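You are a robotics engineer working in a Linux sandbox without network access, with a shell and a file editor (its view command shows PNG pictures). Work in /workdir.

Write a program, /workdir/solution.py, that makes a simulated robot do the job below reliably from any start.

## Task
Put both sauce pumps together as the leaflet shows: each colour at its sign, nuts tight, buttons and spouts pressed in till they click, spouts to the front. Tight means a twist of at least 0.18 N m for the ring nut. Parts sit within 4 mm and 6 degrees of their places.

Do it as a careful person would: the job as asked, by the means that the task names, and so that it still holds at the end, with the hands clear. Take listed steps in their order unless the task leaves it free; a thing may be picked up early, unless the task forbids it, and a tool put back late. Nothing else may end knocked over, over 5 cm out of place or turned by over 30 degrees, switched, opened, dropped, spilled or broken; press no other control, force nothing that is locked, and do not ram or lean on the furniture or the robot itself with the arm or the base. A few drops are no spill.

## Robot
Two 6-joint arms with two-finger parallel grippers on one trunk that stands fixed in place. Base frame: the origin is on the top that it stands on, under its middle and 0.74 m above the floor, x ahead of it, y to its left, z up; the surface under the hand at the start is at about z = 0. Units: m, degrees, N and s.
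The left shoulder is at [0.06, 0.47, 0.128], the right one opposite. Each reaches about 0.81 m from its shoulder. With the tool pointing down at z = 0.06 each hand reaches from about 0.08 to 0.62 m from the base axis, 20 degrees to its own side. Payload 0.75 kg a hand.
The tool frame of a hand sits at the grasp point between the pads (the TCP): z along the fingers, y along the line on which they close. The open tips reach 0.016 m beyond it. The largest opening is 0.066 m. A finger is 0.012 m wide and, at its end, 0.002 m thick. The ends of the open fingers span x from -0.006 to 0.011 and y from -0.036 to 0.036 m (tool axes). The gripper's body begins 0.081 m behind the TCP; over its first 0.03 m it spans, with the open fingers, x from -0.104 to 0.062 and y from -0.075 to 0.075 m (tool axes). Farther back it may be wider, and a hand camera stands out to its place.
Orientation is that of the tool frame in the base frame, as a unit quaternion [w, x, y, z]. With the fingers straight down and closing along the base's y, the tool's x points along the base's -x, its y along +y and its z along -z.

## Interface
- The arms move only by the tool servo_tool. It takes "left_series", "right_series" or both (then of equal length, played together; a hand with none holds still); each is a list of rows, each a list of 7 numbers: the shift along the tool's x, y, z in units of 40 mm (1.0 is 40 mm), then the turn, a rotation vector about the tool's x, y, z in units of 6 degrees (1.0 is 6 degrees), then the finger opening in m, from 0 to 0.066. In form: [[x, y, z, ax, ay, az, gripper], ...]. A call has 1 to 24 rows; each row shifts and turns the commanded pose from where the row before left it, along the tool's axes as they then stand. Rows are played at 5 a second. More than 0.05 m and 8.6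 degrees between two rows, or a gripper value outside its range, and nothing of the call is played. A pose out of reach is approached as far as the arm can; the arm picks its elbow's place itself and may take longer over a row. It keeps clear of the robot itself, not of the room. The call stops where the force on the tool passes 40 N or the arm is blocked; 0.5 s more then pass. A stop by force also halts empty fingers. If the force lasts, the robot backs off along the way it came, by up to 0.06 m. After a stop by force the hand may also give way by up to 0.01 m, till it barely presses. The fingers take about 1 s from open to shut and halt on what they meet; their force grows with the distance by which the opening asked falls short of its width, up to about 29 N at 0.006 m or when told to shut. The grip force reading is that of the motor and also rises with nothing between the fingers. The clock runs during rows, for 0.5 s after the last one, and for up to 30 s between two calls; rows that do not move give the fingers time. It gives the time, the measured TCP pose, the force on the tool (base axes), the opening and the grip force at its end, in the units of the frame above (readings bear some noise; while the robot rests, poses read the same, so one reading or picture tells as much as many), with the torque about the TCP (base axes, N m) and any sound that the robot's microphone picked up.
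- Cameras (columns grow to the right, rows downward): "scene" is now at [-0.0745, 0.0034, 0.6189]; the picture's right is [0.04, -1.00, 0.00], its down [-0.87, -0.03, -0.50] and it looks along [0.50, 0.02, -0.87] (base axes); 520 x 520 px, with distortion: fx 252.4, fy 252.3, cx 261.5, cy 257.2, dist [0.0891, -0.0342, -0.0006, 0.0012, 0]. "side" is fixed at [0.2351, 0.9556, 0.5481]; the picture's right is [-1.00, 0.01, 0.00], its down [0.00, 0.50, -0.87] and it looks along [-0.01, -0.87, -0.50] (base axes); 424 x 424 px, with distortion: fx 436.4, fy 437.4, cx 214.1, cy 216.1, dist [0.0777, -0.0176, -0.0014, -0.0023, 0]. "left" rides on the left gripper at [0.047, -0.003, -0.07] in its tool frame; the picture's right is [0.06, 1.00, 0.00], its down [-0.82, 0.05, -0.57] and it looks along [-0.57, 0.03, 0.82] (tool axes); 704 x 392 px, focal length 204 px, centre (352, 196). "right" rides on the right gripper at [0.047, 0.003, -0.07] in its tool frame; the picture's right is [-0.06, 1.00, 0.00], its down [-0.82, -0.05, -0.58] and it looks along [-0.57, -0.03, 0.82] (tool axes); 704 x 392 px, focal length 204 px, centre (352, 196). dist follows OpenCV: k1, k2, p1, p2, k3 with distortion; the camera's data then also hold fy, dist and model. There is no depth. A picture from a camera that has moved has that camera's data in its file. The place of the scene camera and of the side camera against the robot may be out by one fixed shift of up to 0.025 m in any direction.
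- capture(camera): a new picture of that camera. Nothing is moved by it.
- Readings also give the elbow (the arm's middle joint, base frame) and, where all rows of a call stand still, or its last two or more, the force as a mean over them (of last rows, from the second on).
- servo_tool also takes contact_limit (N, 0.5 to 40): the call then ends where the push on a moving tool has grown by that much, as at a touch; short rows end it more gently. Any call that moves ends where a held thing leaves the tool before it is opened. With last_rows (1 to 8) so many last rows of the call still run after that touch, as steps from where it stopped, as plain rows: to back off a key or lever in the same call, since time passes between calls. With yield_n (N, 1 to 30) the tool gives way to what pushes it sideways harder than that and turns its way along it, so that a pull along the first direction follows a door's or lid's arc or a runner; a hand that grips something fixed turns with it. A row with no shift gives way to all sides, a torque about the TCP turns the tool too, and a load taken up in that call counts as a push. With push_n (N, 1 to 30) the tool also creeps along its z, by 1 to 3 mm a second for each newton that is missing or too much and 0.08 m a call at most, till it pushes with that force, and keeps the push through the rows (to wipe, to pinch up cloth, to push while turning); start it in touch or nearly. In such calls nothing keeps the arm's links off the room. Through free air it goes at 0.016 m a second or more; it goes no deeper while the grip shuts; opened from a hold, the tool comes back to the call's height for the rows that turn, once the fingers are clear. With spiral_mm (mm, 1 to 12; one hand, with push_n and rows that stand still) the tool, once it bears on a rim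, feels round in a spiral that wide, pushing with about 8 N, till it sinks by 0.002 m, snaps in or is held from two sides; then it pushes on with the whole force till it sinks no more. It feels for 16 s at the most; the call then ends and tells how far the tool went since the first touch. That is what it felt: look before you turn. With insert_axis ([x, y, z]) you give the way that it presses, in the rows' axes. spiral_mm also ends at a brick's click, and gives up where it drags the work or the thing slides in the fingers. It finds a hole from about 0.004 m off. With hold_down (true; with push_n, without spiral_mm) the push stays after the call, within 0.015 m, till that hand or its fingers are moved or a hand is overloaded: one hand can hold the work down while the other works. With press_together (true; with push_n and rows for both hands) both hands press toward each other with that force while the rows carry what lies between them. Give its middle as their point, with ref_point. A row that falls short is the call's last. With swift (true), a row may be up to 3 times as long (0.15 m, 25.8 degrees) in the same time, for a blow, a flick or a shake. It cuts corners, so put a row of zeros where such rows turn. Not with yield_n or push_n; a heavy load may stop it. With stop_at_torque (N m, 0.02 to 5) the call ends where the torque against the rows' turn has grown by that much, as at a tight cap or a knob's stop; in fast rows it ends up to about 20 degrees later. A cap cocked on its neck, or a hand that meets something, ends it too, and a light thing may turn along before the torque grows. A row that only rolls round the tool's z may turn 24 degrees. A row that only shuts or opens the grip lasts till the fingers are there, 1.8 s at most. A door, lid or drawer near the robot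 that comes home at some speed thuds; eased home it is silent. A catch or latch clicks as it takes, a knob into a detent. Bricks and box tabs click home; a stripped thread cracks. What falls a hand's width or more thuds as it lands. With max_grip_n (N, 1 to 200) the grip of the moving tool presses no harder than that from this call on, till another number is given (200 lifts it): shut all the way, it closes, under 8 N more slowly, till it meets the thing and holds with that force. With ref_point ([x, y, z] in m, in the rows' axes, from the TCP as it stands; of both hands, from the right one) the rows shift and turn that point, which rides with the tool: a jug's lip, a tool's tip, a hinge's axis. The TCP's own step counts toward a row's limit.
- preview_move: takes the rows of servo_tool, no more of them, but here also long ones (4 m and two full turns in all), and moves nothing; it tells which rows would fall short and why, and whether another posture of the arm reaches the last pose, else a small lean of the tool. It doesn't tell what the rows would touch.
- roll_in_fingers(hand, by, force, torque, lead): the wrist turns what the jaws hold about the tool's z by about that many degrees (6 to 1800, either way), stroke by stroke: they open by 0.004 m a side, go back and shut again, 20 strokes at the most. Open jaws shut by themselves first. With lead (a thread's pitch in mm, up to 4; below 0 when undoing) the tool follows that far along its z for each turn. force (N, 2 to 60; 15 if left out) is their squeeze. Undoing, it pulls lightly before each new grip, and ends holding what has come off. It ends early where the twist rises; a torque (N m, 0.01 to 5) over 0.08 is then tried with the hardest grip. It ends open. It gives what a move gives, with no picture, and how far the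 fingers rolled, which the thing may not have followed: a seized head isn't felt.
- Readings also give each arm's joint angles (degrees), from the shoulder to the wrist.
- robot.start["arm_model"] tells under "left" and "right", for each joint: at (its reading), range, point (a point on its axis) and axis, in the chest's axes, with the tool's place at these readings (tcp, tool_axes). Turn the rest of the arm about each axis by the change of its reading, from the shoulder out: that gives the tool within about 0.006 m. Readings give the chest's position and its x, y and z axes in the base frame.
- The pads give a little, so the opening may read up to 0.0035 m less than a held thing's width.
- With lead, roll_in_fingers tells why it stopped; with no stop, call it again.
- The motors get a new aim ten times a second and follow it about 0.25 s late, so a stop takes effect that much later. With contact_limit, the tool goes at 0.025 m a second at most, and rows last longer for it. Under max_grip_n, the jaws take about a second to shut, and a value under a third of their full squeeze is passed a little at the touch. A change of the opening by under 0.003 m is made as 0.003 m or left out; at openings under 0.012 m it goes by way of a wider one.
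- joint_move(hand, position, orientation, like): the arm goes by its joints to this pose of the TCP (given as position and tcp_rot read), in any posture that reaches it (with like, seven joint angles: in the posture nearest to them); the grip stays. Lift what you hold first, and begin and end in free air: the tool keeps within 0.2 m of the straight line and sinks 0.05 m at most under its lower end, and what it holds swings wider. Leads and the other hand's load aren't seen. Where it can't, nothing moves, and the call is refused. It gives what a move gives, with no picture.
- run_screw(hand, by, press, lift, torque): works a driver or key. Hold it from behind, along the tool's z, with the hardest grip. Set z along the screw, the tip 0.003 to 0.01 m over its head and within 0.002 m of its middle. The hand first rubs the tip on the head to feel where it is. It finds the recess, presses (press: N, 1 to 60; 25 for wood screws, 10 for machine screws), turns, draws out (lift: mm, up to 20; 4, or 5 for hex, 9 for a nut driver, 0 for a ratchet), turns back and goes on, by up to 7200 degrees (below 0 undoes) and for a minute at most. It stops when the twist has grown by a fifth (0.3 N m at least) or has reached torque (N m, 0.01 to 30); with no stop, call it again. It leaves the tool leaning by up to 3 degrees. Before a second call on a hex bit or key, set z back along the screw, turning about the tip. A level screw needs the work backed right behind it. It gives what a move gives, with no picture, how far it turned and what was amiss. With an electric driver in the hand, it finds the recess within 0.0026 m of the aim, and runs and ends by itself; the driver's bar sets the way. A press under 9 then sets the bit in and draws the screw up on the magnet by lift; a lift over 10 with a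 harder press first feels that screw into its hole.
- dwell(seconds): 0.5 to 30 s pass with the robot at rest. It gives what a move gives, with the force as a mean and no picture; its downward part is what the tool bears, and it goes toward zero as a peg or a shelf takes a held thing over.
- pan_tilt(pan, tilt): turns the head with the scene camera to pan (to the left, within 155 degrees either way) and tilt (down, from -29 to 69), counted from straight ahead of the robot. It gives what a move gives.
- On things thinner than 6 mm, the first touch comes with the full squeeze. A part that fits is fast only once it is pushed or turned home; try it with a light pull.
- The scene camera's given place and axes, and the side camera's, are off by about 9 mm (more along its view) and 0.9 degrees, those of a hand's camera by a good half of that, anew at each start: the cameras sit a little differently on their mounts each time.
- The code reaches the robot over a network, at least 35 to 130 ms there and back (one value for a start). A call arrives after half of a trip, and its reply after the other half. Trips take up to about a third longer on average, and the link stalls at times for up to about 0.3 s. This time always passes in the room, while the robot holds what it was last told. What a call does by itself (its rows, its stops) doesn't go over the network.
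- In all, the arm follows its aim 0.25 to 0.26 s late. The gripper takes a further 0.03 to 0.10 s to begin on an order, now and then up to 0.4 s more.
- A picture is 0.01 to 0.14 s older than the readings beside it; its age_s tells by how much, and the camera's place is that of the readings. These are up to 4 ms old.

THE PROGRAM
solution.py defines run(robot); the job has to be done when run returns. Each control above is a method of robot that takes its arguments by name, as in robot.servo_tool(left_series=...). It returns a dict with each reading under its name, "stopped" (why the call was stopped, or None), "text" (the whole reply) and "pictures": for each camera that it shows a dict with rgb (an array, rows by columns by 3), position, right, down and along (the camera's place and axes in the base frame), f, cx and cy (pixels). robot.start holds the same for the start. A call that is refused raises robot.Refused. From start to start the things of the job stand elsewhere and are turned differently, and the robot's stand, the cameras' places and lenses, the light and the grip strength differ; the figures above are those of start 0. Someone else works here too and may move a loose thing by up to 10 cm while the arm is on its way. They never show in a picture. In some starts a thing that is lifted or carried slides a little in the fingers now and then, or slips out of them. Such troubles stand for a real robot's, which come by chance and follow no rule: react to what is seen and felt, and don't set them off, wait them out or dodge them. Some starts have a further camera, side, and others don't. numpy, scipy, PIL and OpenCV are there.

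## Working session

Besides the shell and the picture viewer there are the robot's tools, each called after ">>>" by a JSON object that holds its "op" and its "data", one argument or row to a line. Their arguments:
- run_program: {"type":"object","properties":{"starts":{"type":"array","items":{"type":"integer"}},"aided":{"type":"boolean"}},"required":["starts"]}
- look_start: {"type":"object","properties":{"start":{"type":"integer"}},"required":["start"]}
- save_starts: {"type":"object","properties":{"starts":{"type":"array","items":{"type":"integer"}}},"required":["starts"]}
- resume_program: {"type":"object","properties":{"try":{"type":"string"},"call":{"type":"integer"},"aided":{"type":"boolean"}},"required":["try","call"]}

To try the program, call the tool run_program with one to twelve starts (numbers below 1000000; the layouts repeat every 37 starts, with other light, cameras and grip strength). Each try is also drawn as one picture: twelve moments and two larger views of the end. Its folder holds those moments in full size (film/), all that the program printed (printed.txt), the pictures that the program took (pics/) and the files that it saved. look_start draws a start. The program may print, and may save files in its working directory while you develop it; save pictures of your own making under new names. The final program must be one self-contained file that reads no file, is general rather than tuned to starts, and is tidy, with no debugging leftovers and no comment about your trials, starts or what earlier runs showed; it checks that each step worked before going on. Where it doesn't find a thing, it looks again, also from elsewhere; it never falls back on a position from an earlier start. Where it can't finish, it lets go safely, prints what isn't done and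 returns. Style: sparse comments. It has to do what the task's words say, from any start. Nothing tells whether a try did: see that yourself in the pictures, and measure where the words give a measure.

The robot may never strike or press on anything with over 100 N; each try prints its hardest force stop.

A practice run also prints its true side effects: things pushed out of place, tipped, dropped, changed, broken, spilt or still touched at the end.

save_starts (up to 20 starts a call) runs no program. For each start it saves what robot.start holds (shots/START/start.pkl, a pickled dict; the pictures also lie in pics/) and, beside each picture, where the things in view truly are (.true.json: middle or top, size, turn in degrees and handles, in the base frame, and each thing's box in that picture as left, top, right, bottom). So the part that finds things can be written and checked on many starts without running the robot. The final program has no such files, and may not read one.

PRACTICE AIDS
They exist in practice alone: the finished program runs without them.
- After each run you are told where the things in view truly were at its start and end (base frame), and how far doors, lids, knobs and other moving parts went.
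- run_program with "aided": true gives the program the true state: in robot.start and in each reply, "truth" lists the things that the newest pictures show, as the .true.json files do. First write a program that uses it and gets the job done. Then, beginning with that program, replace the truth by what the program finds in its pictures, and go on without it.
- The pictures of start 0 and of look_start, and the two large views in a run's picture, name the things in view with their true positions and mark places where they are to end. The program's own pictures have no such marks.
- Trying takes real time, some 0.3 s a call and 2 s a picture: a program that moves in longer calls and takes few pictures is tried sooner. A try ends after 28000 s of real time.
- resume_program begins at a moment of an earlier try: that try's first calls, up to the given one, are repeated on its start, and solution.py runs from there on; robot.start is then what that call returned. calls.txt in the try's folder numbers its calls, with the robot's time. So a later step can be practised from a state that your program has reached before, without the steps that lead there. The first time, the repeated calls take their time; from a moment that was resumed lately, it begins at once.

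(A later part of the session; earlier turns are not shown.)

View /workdir/w/ov0.png

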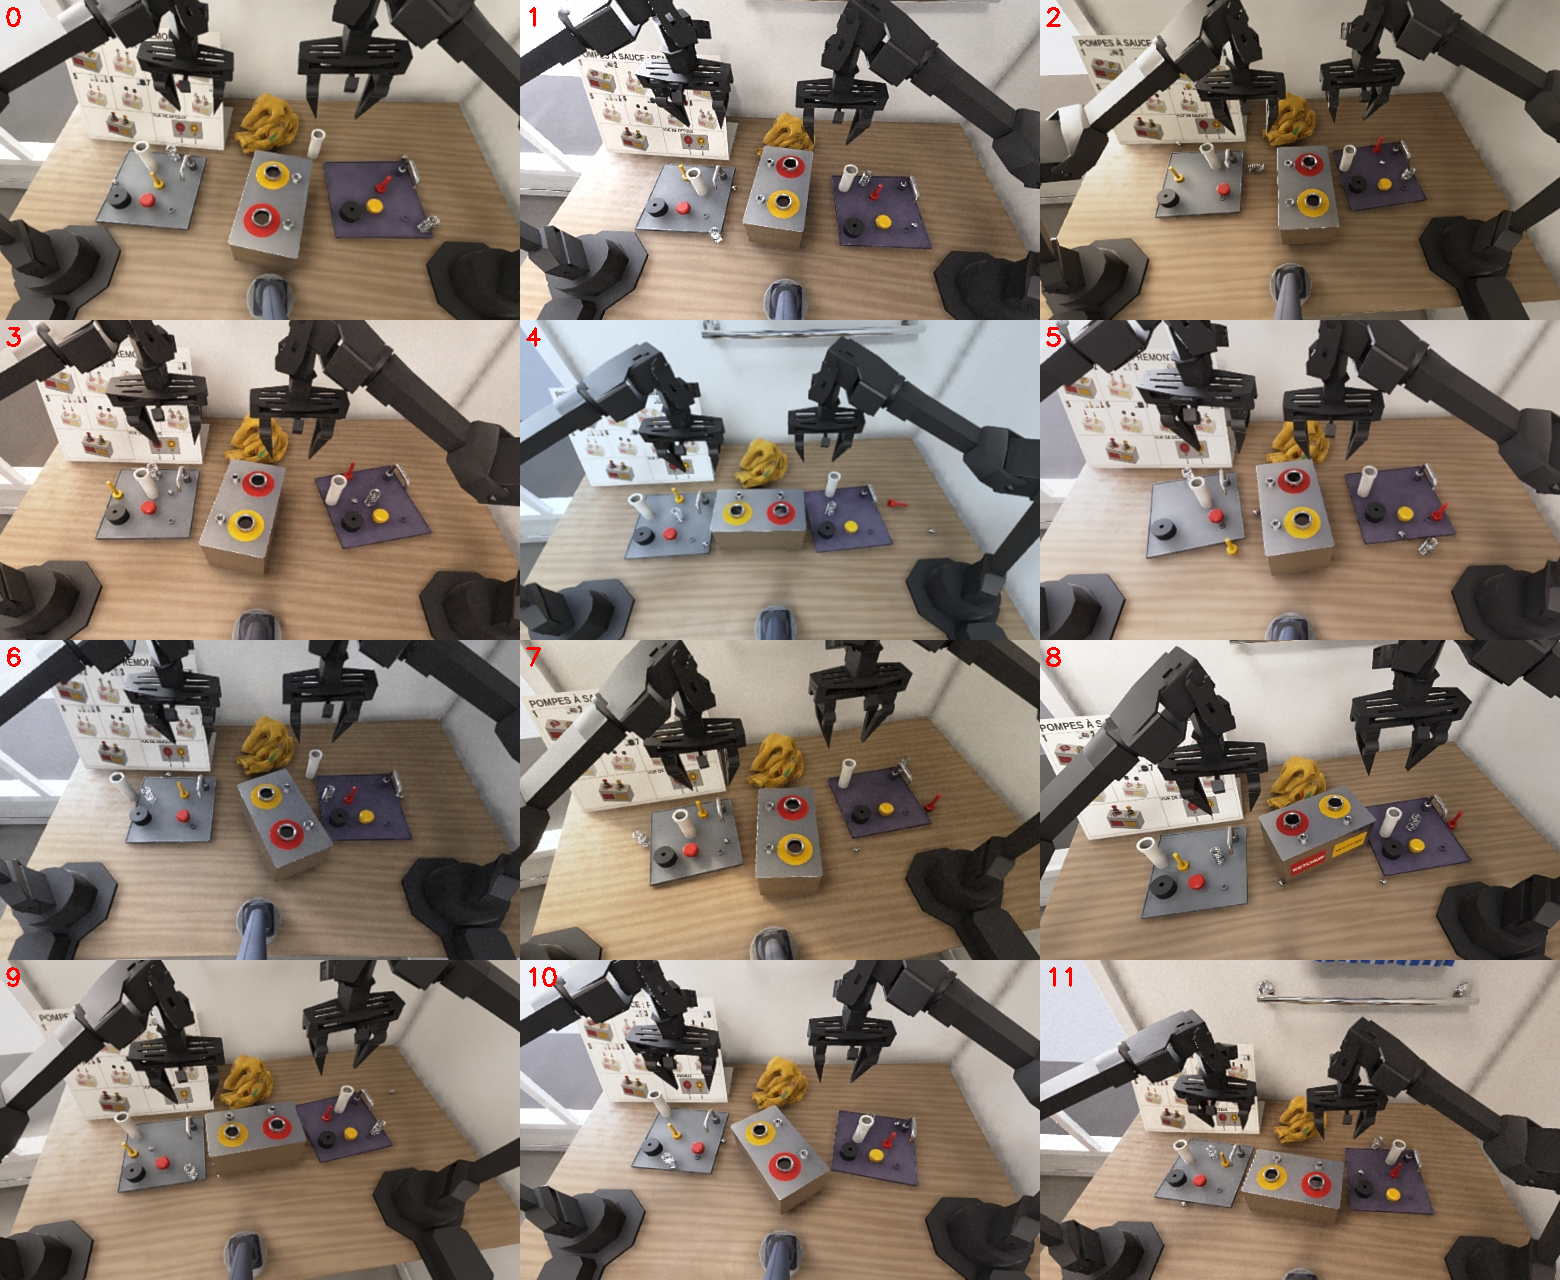

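View /workdir/w/ov1.png

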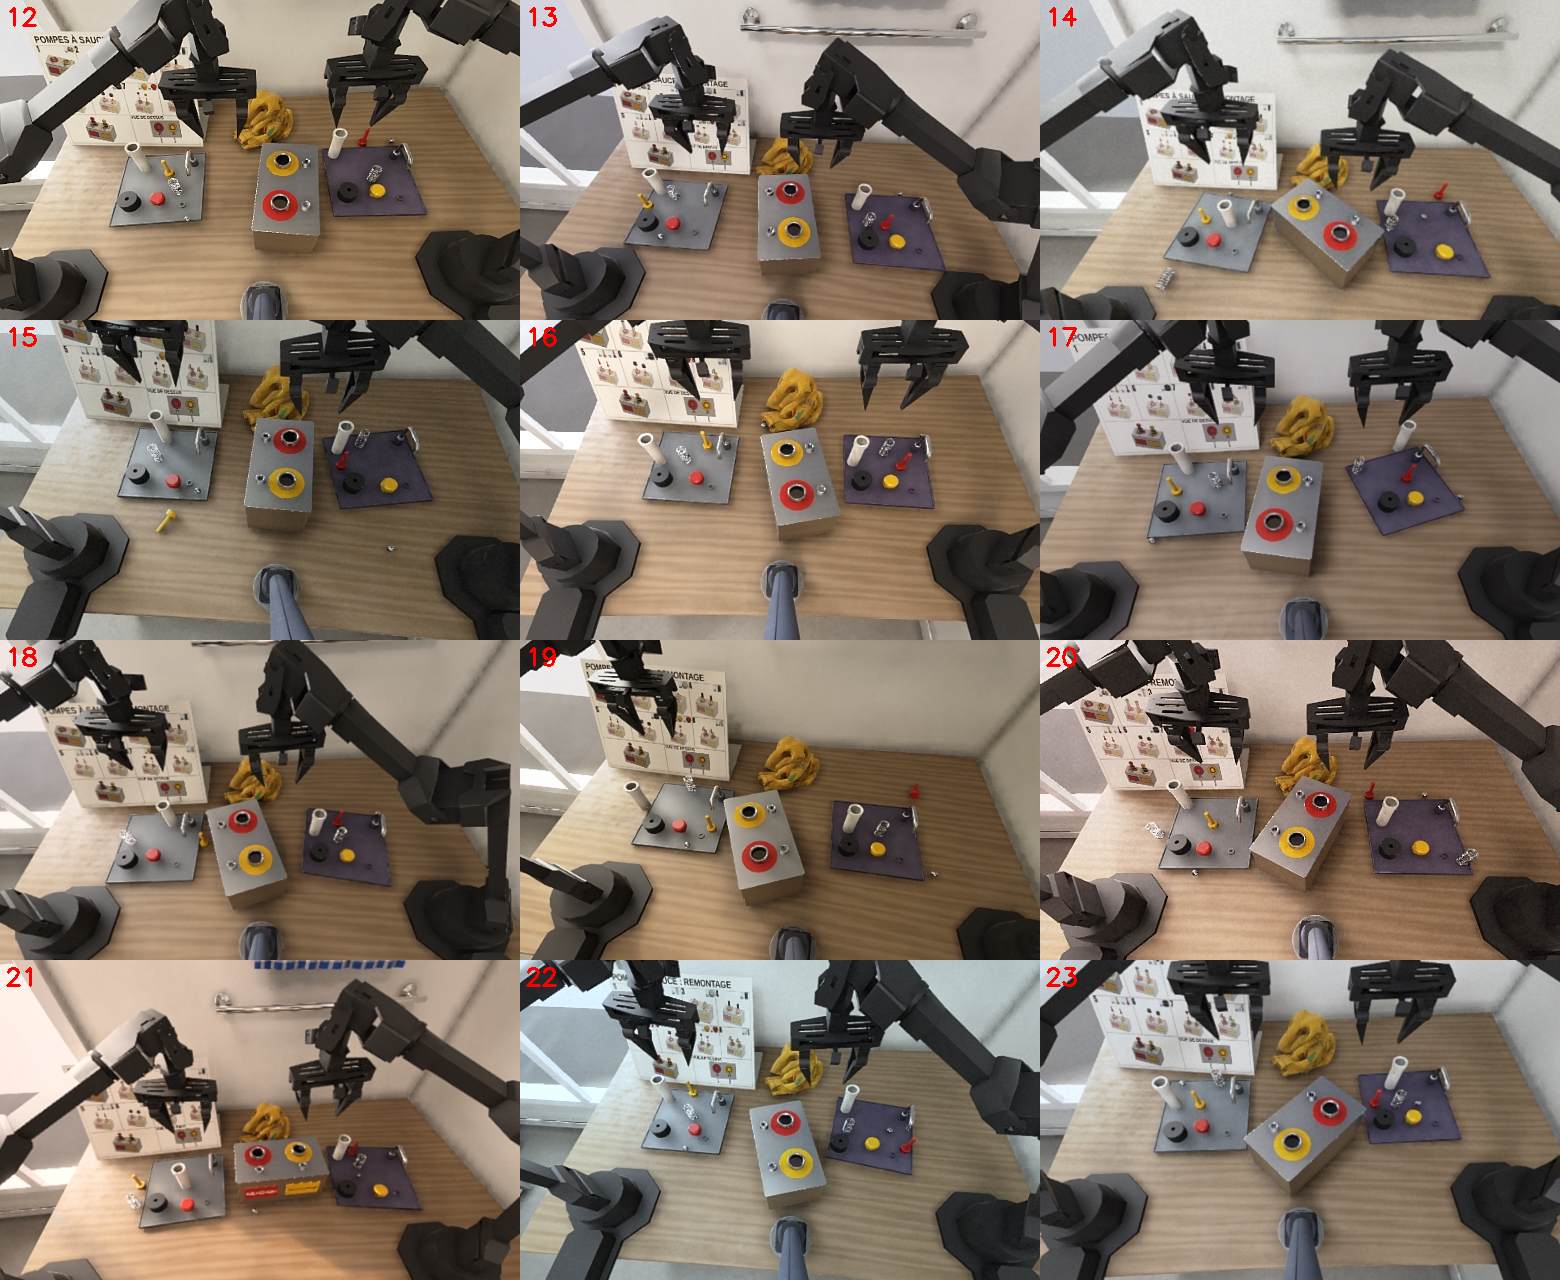

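View /workdir/w/ov2.png

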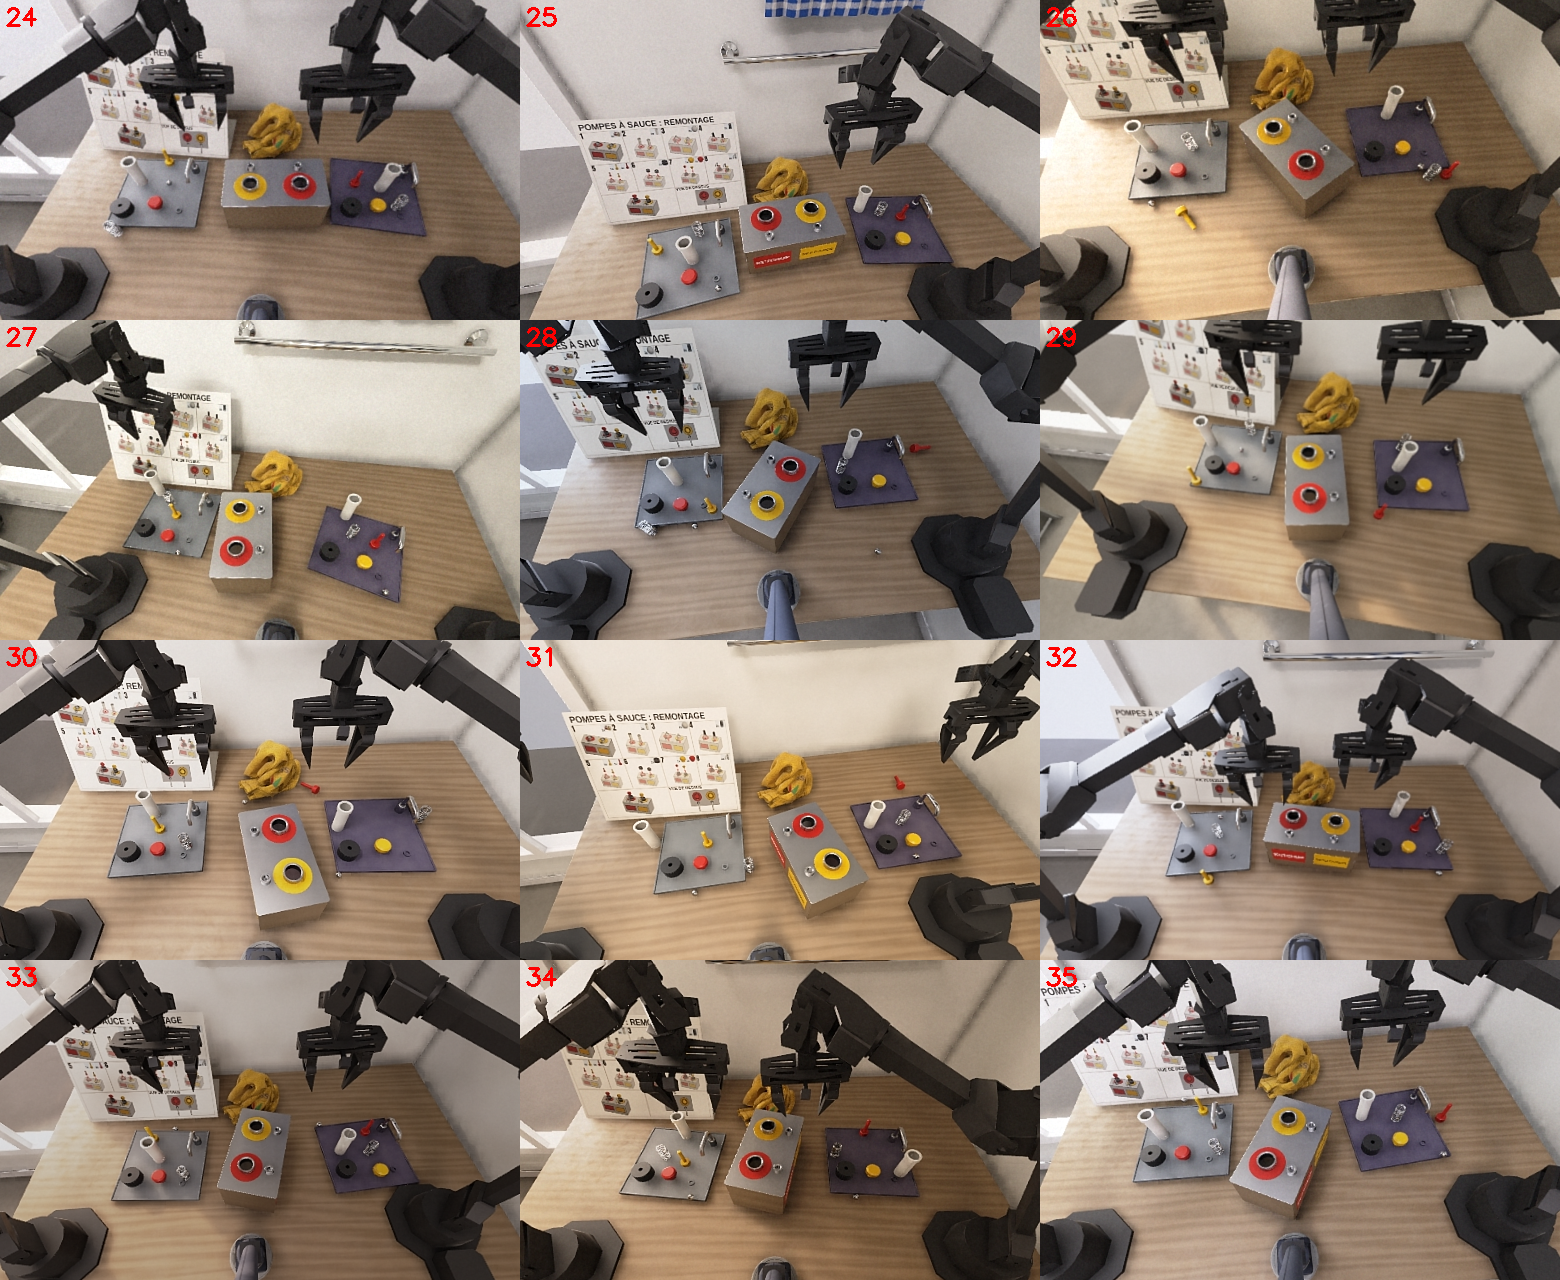

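```bash
cd /workdir; cat > w/tab.py <<'E'
import json,collections
T=collections.defaultdict(list)
for s in range(37):
    th=json.load(open(f'shots/{s}/pics/000_scene.true.json'))['things']
    for t in th:
        side='' if t['name']=='sauce stand' else ('L' if t['centre'][1]>0 else 'R')
        T[t['name']+side].append((s,t))
for k,v in T.items():
    print('==',k,len(v))
    print('; '.join(f"{s}:{t['centre'][0]*1000:.0f},{t['centre'][1]*1000:.0f},{t['centre'][2]*1000:.0f}"+(f" y{t['yaw']:.0f}" if 'stand' in k or 'spout' in k or 'tray' in k or t['tilt']>5 else '')+(f" T{t['tilt']}" if t['tilt']>0 and 'ball' not in k else '') for s,t in v))
E
python3 w/tab.py; python3 -c "
import cv2
a=cv2.imread('shots/25/pics/000_scene.png')[165:290,40:240]
b=cv2.imread('shots/31/pics/000_scene.png')[120:245,30:230]
import numpy as np
cv2.imwrite('w/a.png',cv2.resize(np.vstack([a,b]),None,fx=5,fy=5,interpolation=cv2.INTER_CUBIC))
"
```

```text
== sauce stand 37
0:199,-1,71 y-10; 1:269,26,71 y174; 2:234,-54,71 y179; 3:268,34,71 y169; 4:291,29,71 y87; 5:277,-6,71 y-172; 6:239,-59,71 y22; 7:246,-86,71 y168; 8:348,-134,71 y-74; 9:298,-66,71 y92; 10:240,17,71 y34; 11:257,27,71 y81; 12:251,-70,71 y-8; 13:242,8,71 y-173; 14:296,-25,71 y47; 15:274,3,71 y178; 16:246,-34,71 y11; 17:238,28,71 y-10; 18:226,41,71 y-163; 19:228,105,71 y22; 20:252,27,71 y152; 21:341,-88,71 y-89; 22:211,31,71 y-164; 23:221,-20,71 y134; 24:297,-27,71 y92; 25:297,-107,71 y-88; 26:265,-36,71 y32; 27:228,117,71 y8; 28:243,-15,71 y146; 29:231,35,71 y8; 30:216,-36,71 y-169; 31:233,-140,71 y-165; 32:314,-29,71 y-99; 33:246,-31,71 y-15; 34:297,13,71 y-15; 35:230,1,71 y-27; 36:210,-20,71 y8
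== pump barrelL 37
0:353,351,54; 1:307,275,54; 2:395,227,54; 3:369,314,54; 4:369,393,54; 5:359,232,54; 6:385,399,46; 7:360,169,54; 8:369,274,54; 9:410,298,54; 10:440,404,54; 11:372,387,54; 12:412,338,54; 13:365,424,54; 14:350,246,54; 15:418,343,54; 16:357,363,54; 17:432,310,54; 18:371,284,54; 19:358,498,46; 20:384,388,54; 21:352,204,54; 22:421,435,54; 23:370,347,54; 24:371,369,54; 25:293,163,54; 26:379,352,54; 27:402,457,54; 28:363,276,54; 29:387,379,54; 30:415,320,54; 31:385,300,46; 32:412,382,54; 33:302,267,54; 34:435,282,54; 35:364,341,54; 36:371,347,54
== valve ballL 34
0:290,438,16; 1:325,179,8; 2:500,361,8 y80; 3:371,264,16; 4:246,201,16; 5:325,96,8 y-3; 6:472,301,8; 7:309,71,16; 9:346,247,16; 10:334,196,8; 11:216,356,8; 12:226,193,19; 13:199,362,16; 14:457,272,19; 15:244,221,16; 16:500,66,8 y-87; 17:210,363,8; 18:411,177,8; 19:233,321,16; 20:162,313,8; 22:233,330,19; 23:441,338,16; 24:363,285,16; 25:197,95,16; 26:208,333,8; 27:183,309,19; 28:205,217,8; 29:370,280,16; 30:462,55,8 y-25; 31:205,174,8; 33:414,234,8; 34:212,226,19; 35:490,301,8 y-92; 36:449,343,16
== pump springL 37
0:388,295,33; 1:157,197,25; 2:379,94,13 y-180 T90; 3:435,320,33; 4:350,294,33; 5:438,289,33; 6:367,332,33; 7:362,295,25; 8:349,128,33; 9:237,125,33; 10:243,332,33; 11:397,317,33; 12:322,231,33; 13:343,371,33; 14:179,374,13 y80 T90; 15:346,351,33; 16:360,290,33; 17:373,222,33; 18:302,395,33; 19:443,377,33; 20:281,444,25; 21:303,344,25; 22:357,342,33; 23:443,229,33; 24:207,387,25; 25:376,148,33; 26:372,242,33; 27:361,403,33; 28:205,333,25; 29:445,262,33; 30:305,209,33; 31:257,26,25; 32:364,274,33; 33:233,183,33; 34:352,326,33; 35:295,185,33; 36:387,205,33
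== red plungerR 37
0:304,-298,40; 1:317,-254,40; 2:427,-324,40; 3:451,-256,40; 4:364,-440,10 y8 T99; 5:299,-390,40; 6:355,-279,40; 7:299,-544,32; 8:342,-544,32; 9:380,-322,40; 10:326,-316,40; 11:350,-291,40; 12:475,-337,32; 13:282,-289,40; 14:474,-408,32; 15:351,-167,40; 16:339,-339,40; 17:375,-312,40; 18:355,-246,40; 19:534,-343,10 y-109 T99; 20:425,-173,32; 21:426,-368,40; 22:282,-319,40; 23:353,-219,40; 24:375,-271,40; 25:323,-467,40; 26:207,-431,32; 27:304,-255,40; 28:405,-504,10 y3 T99; 29:206,-152,32; 30:519,-151,10 y-30 T99; 31:522,-524,10 y-106 T99; 32:384,-370,40; 33:351,-387,40; 34:430,-295,40; 35:342,-444,32; 36:342,-274,40
== pump barrelR 37
0:429,-121,46; 1:347,-167,54; 2:361,-201,54; 3:361,-198,54; 4:426,-216,54; 5:389,-211,54; 6:470,-176,46; 7:447,-324,54; 8:349,-343,54; 9:413,-377,54; 10:351,-234,54; 11:406,-291,54; 12:430,-236,54; 13:353,-218,54; 14:401,-237,54; 15:411,-160,54; 16:361,-207,54; 17:503,-321,46; 18:326,-171,54; 19:352,-128,54; 20:324,-197,54; 21:418,-315,54; 22:425,-155,54; 23:421,-276,54; 24:363,-342,54; 25:381,-357,54; 26:426,-327,54; 27:399,-178,54; 28:408,-267,54; 29:369,-205,54; 30:359,-213,54; 31:354,-357,54; 32:454,-324,54; 33:290,-292,54; 34:280,-366,54; 35:372,-224,54; 36:472,-175,46
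== valve ballR 37
0:423,-391,8; 1:226,-347,16 y-164; 2:369,-329,16; 3:356,-261,16; 4:253,-506,8 y-133; 5:246,-286,16; 6:367,-438,8; 7:207,-277,8; 8:249,-23,8 y171; 8:205,-280,8; 9:462,-589,8 y124; 10:407,-364,16 y-23; 11:351,-185,16; 12:473,-426,8; 13:413,-367,8; 14:381,-330,16; 15:118,-270,8 y54; 17:311,-444,8; 18:384,-378,19; 19:237,-345,8; 20:424,-339,8; 21:239,-8,8 y144; 21:327,-351,16; 22:343,-282,16; 23:347,-340,16; 25:336,-242,8 y164; 26:232,-368,19; 27:165,-263,16; 28:78,-270,8 y-82; 29:434,-390,8; 30:211,-191,8; 31:221,-441,16; 32:224,-396,8; 33:391,-244,19; 34:206,-226,8; 35:220,-402,19; 36:402,-561,8 y-49
== pump springR 37
0:194,-383,33; 1:370,-231,33; 2:304,-387,33; 3:357,-304,33; 4:343,-200,33; 5:206,-338,25; 6:366,-214,33; 7:473,-541,25; 8:354,-424,33; 9:301,-456,33; 10:407,-268,33; 11:475,-254,25; 12:331,-326,33; 13:288,-239,33; 14:346,-225,33; 15:434,-226,33; 16:394,-302,33; 17:413,-177,33; 18:296,-240,33; 19:346,-216,33; 20:202,-378,33; 21:373,-368,33; 22:342,-155,33; 23:352,-281,33; 24:298,-369,33; 25:351,-412,33; 26:207,-386,25; 27:326,-189,33; 28:349,-230,33; 29:444,-215,33; 30:385,-444,25; 31:347,-453,33; 32:301,-426,33; 33:278,-376,33; 34:348,-190,33; 35:352,-319,33; 36:406,-242,33
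== yellow plungerL 37
0:289,318,40; 1:354,335,40; 2:347,332,40; 3:358,409,40; 4:426,308,40; 5:214,147,32; 6:382,234,40; 7:421,130,40; 8:345,218,40; 9:337,298,40; 10:347,346,40; 11:365,268,40; 12:384,262,40; 13:302,440,40; 14:355,324,40; 15:151,288,10 y58 T99; 16:410,232,40; 17:353,327,40; 18:293,173,32; 19:297,270,40; 20:309,294,40; 21:368,344,32; 22:451,363,40; 23:362,276,40; 24:445,302,40; 25:338,259,40; 26:156,243,10 y111 T99; 27:312,365,40; 28:252,168,40; 29:243,382,41 y84 T9; 30:359,294,40; 31:353,143,40; 32:206,273,32; 33:374,293,40; 34:327,264,40; 35:436,237,40; 36:412,266,40
== ring nutL 37
0:237,408,22; 1:235,385,22; 2:273,347,22; 3:289,386,22; 4:285,385,22; 5:270,322,22; 6:299,348,22; 7:292,233,22; 8:290,256,22; 9:268,285,22; 10:296,405,22; 11:299,403,22; 12:287,354,22; 13:240,414,22; 14:295,354,22; 15:282,389,22; 16:291,346,22; 17:286,337,22; 18:235,385,22; 19:285,435,22; 20:239,369,22; 21:292,276,22; 22:296,424,22; 23:271,326,22; 24:271,388,22; 25:211,255,22; 26:291,345,22; 27:249,438,22; 28:285,335,22; 29:299,342,22; 30:283,357,22; 31:285,235,22; 32:289,359,22; 33:238,330,22; 34:294,373,22; 35:292,350,22; 36:282,340,22
== red pump buttonL 37
0:232,331,22; 1:235,308,22; 2:291,189,22; 3:311,308,22; 4:285,308,22; 5:305,196,22; 6:297,223,22; 7:295,167,22; 8:286,179,22; 9:285,208,22; 10:294,265,22; 11:289,327,22; 12:289,277,22; 13:238,337,22; 14:282,278,22; 15:263,287,22; 16:287,246,22; 17:289,260,22; 18:244,310,22; 19:285,358,22; 20:224,297,22; 21:272,186,22; 22:298,316,22; 23:285,258,22; 24:287,302,22; 25:237,165,22; 26:289,268,22; 27:230,357,22; 28:270,253,22; 29:292,282,22; 30:287,280,22; 31:285,158,22; 32:295,283,22; 33:232,253,22; 34:284,297,22; 35:290,273,22; 36:295,265,22
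== spoutL 37
0:322,240,44 y-93 T2; 1:329,222,44 y-90 T1; 2:379,172,44 y-90 T1; 3:390,227,44 y-88 T1; 4:379,222,44 y-90 T1; 5:396,182,44 y-78 T1; 6:379,172,44 y-90 T2; 7:392,73,44 y-88 T1; 8:375,88,44 y-93 T1; 9:379,122,44 y-90 T1; 10:377,236,44 y-94 T2; 11:373,230,44 y-97 T1; 12:385,193,44 y-89 T1; 13:330,249,44 y-91 T2; 14:361,178,44 y-99 T1; 15:379,228,43 y-89 T2; 16:376,178,44 y-93 T1; 17:386,178,44 y-88 T1; 18:329,222,44 y-90 T2; 19:379,272,44 y-90 T2; 20:334,207,44 y-90 T1; 21:393,117,44 y-88 T1; 22:387,260,44 y-91 T1; 23:379,172,44 y-90 T1; 24:381,216,44 y-90 T1; 25:337,86,44 y-86 T1; 26:381,180,44 y-92 T2; 27:343,275,44 y-90 T1; 28:379,172,44 y-90 T1; 29:387,197,44 y-90 T2; 30:386,199,44 y-87 T1; 31:379,72,44 y-90 T2; 32:395,204,44 y-86 T1; 33:320,160,44 y-94 T2; 34:367,199,44 y-97 T1; 35:383,186,44 y-91 T1; 36:397,167,44 y-90 T1
== ring nutR 37
0:225,-205,22; 1:204,-178,22; 2:284,-227,22; 3:286,-242,22; 4:269,-176,22; 5:311,-229,22; 6:285,-235,22; 7:311,-327,22; 8:285,-335,22; 9:290,-294,22; 10:294,-196,22; 11:285,-185,22; 12:282,-245,22; 13:228,-230,22; 14:275,-247,22; 15:290,-194,22; 16:287,-222,22; 17:294,-242,22; 18:245,-172,22; 19:283,-125,22; 20:230,-200,22; 21:280,-295,22; 22:284,-129,22; 23:294,-235,22; 24:286,-242,22; 25:255,-351,22; 26:293,-256,22; 27:254,-123,22; 28:285,-235,22; 29:298,-191,22; 30:274,-224,22; 31:268,-375,22; 32:308,-249,22; 33:219,-289,22; 34:283,-207,22; 35:266,-228,22; 36:285,-235,22
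== yellow pump buttonR 37
0:242,-267,22; 1:225,-261,22; 2:276,-309,22; 3:303,-317,22; 4:273,-252,22; 5:301,-305,22; 6:285,-312,22; 7:310,-404,22; 8:282,-400,22; 9:298,-370,22; 10:279,-272,22; 11:267,-267,22; 12:280,-322,22; 13:227,-307,22; 14:262,-342,22; 15:286,-282,22; 16:282,-298,22; 17:299,-312,22; 18:231,-248,22; 19:281,-202,22; 20:230,-277,22; 21:262,-389,22; 22:287,-223,22; 23:295,-312,22; 24:293,-314,22; 25:243,-427,22; 26:293,-333,22; 27:236,-215,22; 28:285,-327,22; 29:304,-268,22; 30:285,-312,22; 31:270,-452,22; 32:306,-326,22; 33:207,-383,22; 34:277,-284,22; 35:273,-304,22; 36:285,-312,22
== spoutR 37
0:328,-362,44 y-87 T1; 1:322,-344,44 y-88 T2; 2:379,-385,44 y-84 T1; 3:415,-379,44 y-77 T1; 4:373,-333,44 y-87 T1; 5:404,-381,44 y-84 T1; 6:380,-398,44 y-90 T1; 7:404,-491,44 y-90 T1; 8:379,-498,44 y-90 T1; 9:400,-446,44 y-84 T1; 10:355,-374,44 y-101 T2; 11:380,-348,44 y-90 T1; 12:371,-410,44 y-92 T1; 13:321,-394,44 y-90 T1; 14:365,-412,44 y-92 T1; 15:410,-339,44 y-80 T1; 16:370,-391,44 y-94 T1; 17:414,-368,44 y-74 T2; 18:308,-350,44 y-101 T1; 19:374,-289,44 y-91 T2; 20:325,-363,44 y-90 T1; 21:362,-484,44 y-98 T1; 22:365,-324,44 y-99 T2; 23:391,-397,44 y-89 T1; 24:375,-411,44 y-97 T1; 25:323,-526,44 y-99 T1; 26:387,-419,44 y-90 T1; 27:308,-303,44 y-104 T1; 28:380,-398,44 y-90 T1; 29:405,-347,44 y-86 T1; 30:379,-398,43 y-90 T2; 31:366,-535,44 y-88 T2; 32:397,-415,43 y-92 T2; 33:325,-445,44 y-86 T1; 34:366,-376,44 y-94 T1; 35:374,-381,44 y-85 T1; 36:379,-398,44 y-90 T1
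== grey parts trayL 29
0:287,330,15 y-93; 1:290,310,15 y-90; 3:347,313,15 y-88; 5:340,260,15 y-78; 6:340,260,15 y-90; 7:350,160,15 y-88; 8:341,178,15 y-93; 9:340,210,15 y-90; 10:345,327,15 y-94; 11:344,322,15 y-97; 13:293,338,15 y-91; 14:337,271,15 y-99; 15:339,315,15 y-89; 16:342,268,15 y-93; 17:343,264,15 y-88; 18:290,310,15 y-90; 19:340,360,15 y-90; 20:294,295,15 y-90; 21:350,204,15 y-88; 22:349,348,15 y-91; 23:340,260,15 y-90; 24:342,304,15 y-90; 26:344,269,15 y-92; 28:340,260,15 y-90; 29:347,285,15 y-90; 30:342,285,15 y-87; 32:349,289,15 y-86; 33:287,251,15 y-94; 36:357,255,15 y-90
== purple parts trayR 10
2:331,-301,15 y-84; 4:328,-247,15 y-87; 12:335,-321,15 y-92; 16:337,-300,15 y-94; 24:347,-319,15 y-97; 25:298,-433,15 y-99; 31:325,-448,15 y-89; 32:361,-326,15 y-92; 34:332,-286,15 y-94; 35:327,-297,15 y-85
== sauce pump leafletL 1
27:547,434,133
```

View /workdir/w/a.png

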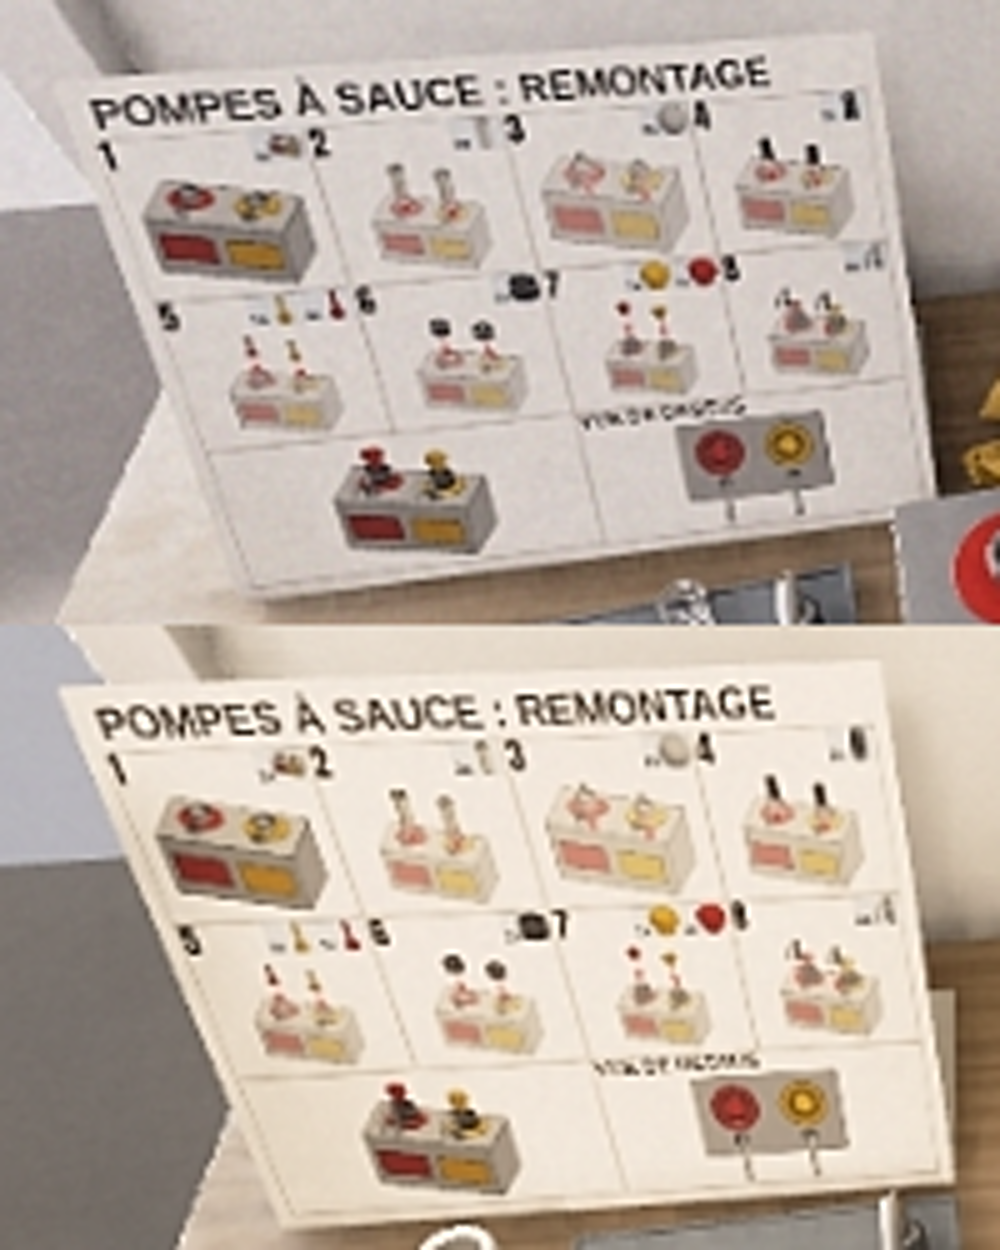

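```bash
cd /workdir; cat > solution.py <<'E'
import numpy as np, time, pickle
from scipy.spatial.transform import Rotation as Rot
LOG=[]
def pose(r,h):
    q=r[h+'_tcp_rot']
    return np.array(r[h+'_position']), Rot.from_quat([q[1],q[2],q[3],q[0]]).as_matrix()
def down(yaw=0,pitch=0):
    return Rot.from_euler('z',yaw,degrees=True).as_matrix()@Rot.from_euler('y',-pitch,degrees=True).as_matrix()@np.diag([-1.,1,-1])
def rows(p0,R0,p1,R1,g,step=0.03,ang=7):
    rv=Rot.from_matrix(R0.T@R1).as_rotvec()
    n=int(max(1,np.ceil(np.linalg.norm(p1-p0)/step),np.ceil(np.degrees(np.linalg.norm(rv))/ang)))
    out=[];R=R0
    for i in range(n):
        out.append([*(R.T@(p1-p0)/n/0.04),*(np.degrees(rv)/n/6),g]);R=R@Rot.from_rotvec(rv/n).as_matrix()
    return [[float(v) for v in r] for r in out]
def run(robot):
    r=robot.start
    def call(name,**k):
        t=time.time()
        r=getattr(robot,name)(**k)
        LOG.append((name,k,{a:b for a,b in r.items() if a!='pictures'},{c:{a:b for a,b in p.items() if a!='rgb'} for c,p in r.get('pictures',{}).items()}))
        print(name,round(time.time()-t,2),list(r.get('pictures',{})),list(r) if len(LOG)<4 else '')
        if len(LOG)<4: print(r['text'])
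        return r
    def go(h,p,R,g=0.066):
        nonlocal r
        p=np.array(p,float)
        p0,R0=pose(r,h)
        rr=rows(p0,R0,p,R,g)
        for i in range(0,len(rr),24):
            r=call('servo_tool',**{h+'_series':rr[i:i+24]})
        p1,R1=pose(r,h)
        print(h,'want',p,'err',np.round((p1-p)*1000,1),np.round(np.degrees(Rot.from_matrix(R1@R.T).as_rotvec()),2),r['stopped'],r['clock'],r[h+'_joint angles'],r[h+'_contact_force'])
    def cap(c):
        return call('capture',camera=c)
    go('left',[0.2,0.3,0.25],down(0)); cap('left')
    go('right',[0.2,-0.3,0.25],down(0)); cap('right')
    cap('scene')
    for i in range(3):
        r=call('servo_tool',left_series=[[0,0,0,0,0,0,0.066]]); print(pose(r,'left')[0])
    for i in range(6):
        r=call('servo_tool',left_series=[[0.05,0,0,0,0,0,0.066]]); print(pose(r,'left')[0])
    for i in range(6):
        r=call('servo_tool',left_series=[[0,0,-0.05,0,0,0,0.066]]); print(pose(r,'left')[0])
    go('left',[0.38,0.37,0.25],down(0,20)); cap('left')
    go('left',[0.33,0.33,0.14],down(0)); cap('left')
    go('left',[0.24,0.37,0.08],down(0)); cap('left')
    go('left',[0.26,0.36,0.09],down(-60)); cap('left')
    go('left',[0.28,0.25,0.13],down(-60)); cap('left')
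    go('left',[0.28,0.25,0.23],down(-60))
    go('left',[0.22,0.0,0.22],down(-90)); cap('left')
    go('left',[0.26,0.0,0.19],down(-90)); cap('left'); cap('scene');cap('side')
    go('left',[0.2,0.3,0.25],down(0))
    go('right',[0.3,-0.33,0.13],down(60)); cap('right')
    go('right',[0.3,-0.33,0.11],down(0)); cap('right')
    go('right',[0.2,-0.36,0.10],down(0)); cap('right')
    go('right',[0.2,-0.3,0.23],down(60))
    go('right',[0.15,-0.04,0.19],down(80)); cap('right')
    go('right',[0.15,-0.04,0.19],down(80),0.03); cap('right')
    go('right',[0.15,-0.04,0.19],down(80),0.0); cap('right')
    r=call('pan_tilt',pan=0,tilt=69);print(r['text']);cap('scene')
    print(robot.preview_move(right_series=[[0,0,0,0,0,30,0.066]])['text'])
    pickle.dump(LOG,open('log.pkl','wb'))
E
```

```text
(no output)
```

>>> {"op": "run_program", "data": {
  "starts": [0]
}}

```text
start 0: the program ran to its end; ended at 52 s after 54 calls; force stops 0; side effects: none; picture: runs/004_start0/film.png
truly, at the start (base frame, m): sauce stand middle [0.199, -0.001, 0.071], turned -10.0 degrees; pump barrel middle [0.353, 0.351, 0.054], turned -167.0 degrees; valve ball middle [0.29, 0.438, 0.016], turned 134.0 degrees; pump spring middle [0.388, 0.295, 0.033], turned -150.0 degrees; red plunger middle [0.304, -0.298, 0.04], turned 33.0 degrees; pump barrel middle [0.429, -0.121, 0.046], turned 80.0 degrees; valve ball middle [0.423, -0.391, 0.008], turned -89.0 degrees; pump spring middle [0.194, -0.383, 0.033], turned 155.0 degrees; yellow plunger middle [0.289, 0.318, 0.04], turned 16.0 degrees; ring nut middle [0.237, 0.408, 0.022], turned -93.0 degrees; red pump button middle [0.232, 0.331, 0.022], turned -93.0 degrees; spout middle [0.322, 0.24, 0.044], turned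 -93.0 degrees; ring nut middle [0.225, -0.205, 0.022], turned -87.0 degrees; yellow pump button middle [0.242, -0.267, 0.022], turned 76.0 degrees; spout middle [0.328, -0.362, 0.044], turned -87.0 degrees; grey parts tray middle [0.287, 0.33, 0.015], turned -93.0 degrees
truly, at the end (base frame, m): sauce stand middle [0.199, -0.001, 0.071], turned -10.0 degrees; pump barrel middle [0.353, 0.351, 0.054], turned -167.0 degrees; valve ball middle [0.29, 0.438, 0.016], turned 134.0 degrees; pump spring middle [0.388, 0.295, 0.033], turned -150.0 degrees; red plunger middle [0.304, -0.298, 0.04], turned 33.0 degrees; pump barrel middle [0.429, -0.121, 0.046], turned 80.0 degrees; valve ball middle [0.423, -0.391, 0.008], turned -89.0 degrees; pump spring middle [0.194, -0.383, 0.033], turned 155.0 degrees; yellow plunger middle [0.289, 0.318, 0.04], turned 16.0 degrees; ring nut middle [0.237, 0.408, 0.022], turned -93.0 degrees; red pump button middle [0.232, 0.331, 0.022], turned -93.0 degrees; spout middle [0.322, 0.24, 0.044], turned -93.0 degrees; ring nut middle [0.225, -0.205, 0.022], turned -87.0 degrees; yellow pump button middle [0.242, -0.267, 0.022], turned 76.0 degrees; spout middle [0.328, -0.362, 0.044], turned -87.0 degrees; grey parts tray middle [0.287, 0.33, 0.015], turned -93.0 degrees
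.8]
capture 0.44 ['left'] 
servo_tool 0.36 [] 
left want [0.26 0.   0.19] err [-2.  -3.5  4.8] [-0.49 -0.32 -0.16] None 31.9 [67.4, 33.6, 0.0, 47.0, -0.2, 98.9, -22.8] [-1.3, 1.2, 3.0]
capture 0.35 ['left'] 
capture 0.39 ['scene'] 
capture 0.3 ['side'] 
servo_tool 1.19 [] 
left want [0.2  0.3  0.25] err [ 4.9 -3.7 -4.9] [ 0.23  0.34 -0.46] None 35.7 [50.1, -24.8, 0.0, 111.0, 0.1, 94.1, 49.5] [7.0, -8.9, 6.2]
servo_tool 0.95 [] 
right want [ 0.3  -0.33  0.13] err [0.6 2.  6.2] [ 0.7  -0.52 -0.25] None 38.1 [30.3, -12.5, 0.0, 121.6, 0.3, 70.1, -29.5] [0.7, 1.6, 6.1]
capture 0.54 ['right'] 
servo_tool 0.66 [] 
right want [ 0.3  -0.33  0.11] err [ 0.7 -0.7 -1.2] [ 0.   -0.11  0.69] None 40.7 [30.1, -10.2, 0.0, 124.9, 0.0, 65.3, 29.3] [-0.9, -0.3, 4.6]
capture 0.35 ['right'] 
servo_tool 0.42 [] 
right want [ 0.2  -0.36  0.1 ] err [ 2.8  1.2 -2.8] [-0.46  0.57 -0.46] None 42.3 [37.9, -28.2, 0.0, 142.5, 0.0, 66.5, 38.4] [9.2, 5.7, -0.8]
capture 0.33 ['right'] 
servo_tool 0.65 [] 
right want [ 0.2  -0.3   0.23] err [-6.  -4.3 -1.7] [ 0.23 -0.4  -0.41] None 44.9 [51.1, -28.0, 0.0, 116.6, -0.1, 91.0, -8.5] [-4.2, -7.4, -9.1]
servo_tool 0.83 [] 
right want [ 0.15 -0.04  0.19] err [ 1.2 -0.3 -0.6] [-0.81  0.07  0.02] None 47.5 [78.1, 16.5, 0.0, 75.3, -0.1, 89.0, -2.0] [-3.8, -14.8, -6.2]
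capture 0.39 ['right'] 
servo_tool 0.35 [] 
right want [ 0.15 -0.04  0.19] err [-0.3  2.9 -0.8] [-0.5  -0.12  0.34] None 48.9 [78.4, 16.8, 0.0, 75.0, -0.2, 88.7, -2.0] [1.4, 4.9, 4.1]
capture 0.35 ['right'] 
servo_tool 0.26 [] 
right want [ 0.15 -0.04  0.19] err [-1.4  1.5 -8.6] [-0.79  0.23  0.34] None 49.9 [78.4, 16.8, 0.0, 76.4, 0.1, 87.6, -2.0] [2.8, 18.4, 3.9]
capture 0.46 ['right'] 
pan_tilt 0.33 [] 
clock: 51.2
left_position: [0.2034, 0.2988, 0.2444]
left_tcp_rot: [-0.005, 0.003, 1.0, 0.004]
left_contact_force: [3.4, -4.7, 1.8]
left_moment: [-0.06, -0.12, -0.03]
left_grip_width: 0.066
left_grip_force: 0.0
left_joint angles: [49.9, -25.2, 0.0, 111.5, 0.2, 94.3, 49.6]
left_elbow: [0.0122, 0.5259, 0.425]
right_position: [0.1486, -0.039, 0.1797]
right_tcp_rot: [-0.006, -0.645, 0.764, -0.004]
right_contact_force: [3.3, 17.5, 4.2]
right_moment: [-0.37, 0.09, 0.01]
right_grip_width: 0.0
right_grip_force: 22.7
right_joint angles: [78.4, 16.8, 0.0, 76.8, 0.1, 87.3, -2.0]
right_elbow: [0.0891, -0.3289, 0.3981]
chest position: [-0.0001, -0.0001, 0.1281]
chest axes: [[1.0, 0.0, 0.0], [0.0, 1.0, 0.0], [0.0, 0.0, 1.0]]
head pan, tilt: [0.0, 68.8]
capture 0.4 ['scene'] 
every row is in reach
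```

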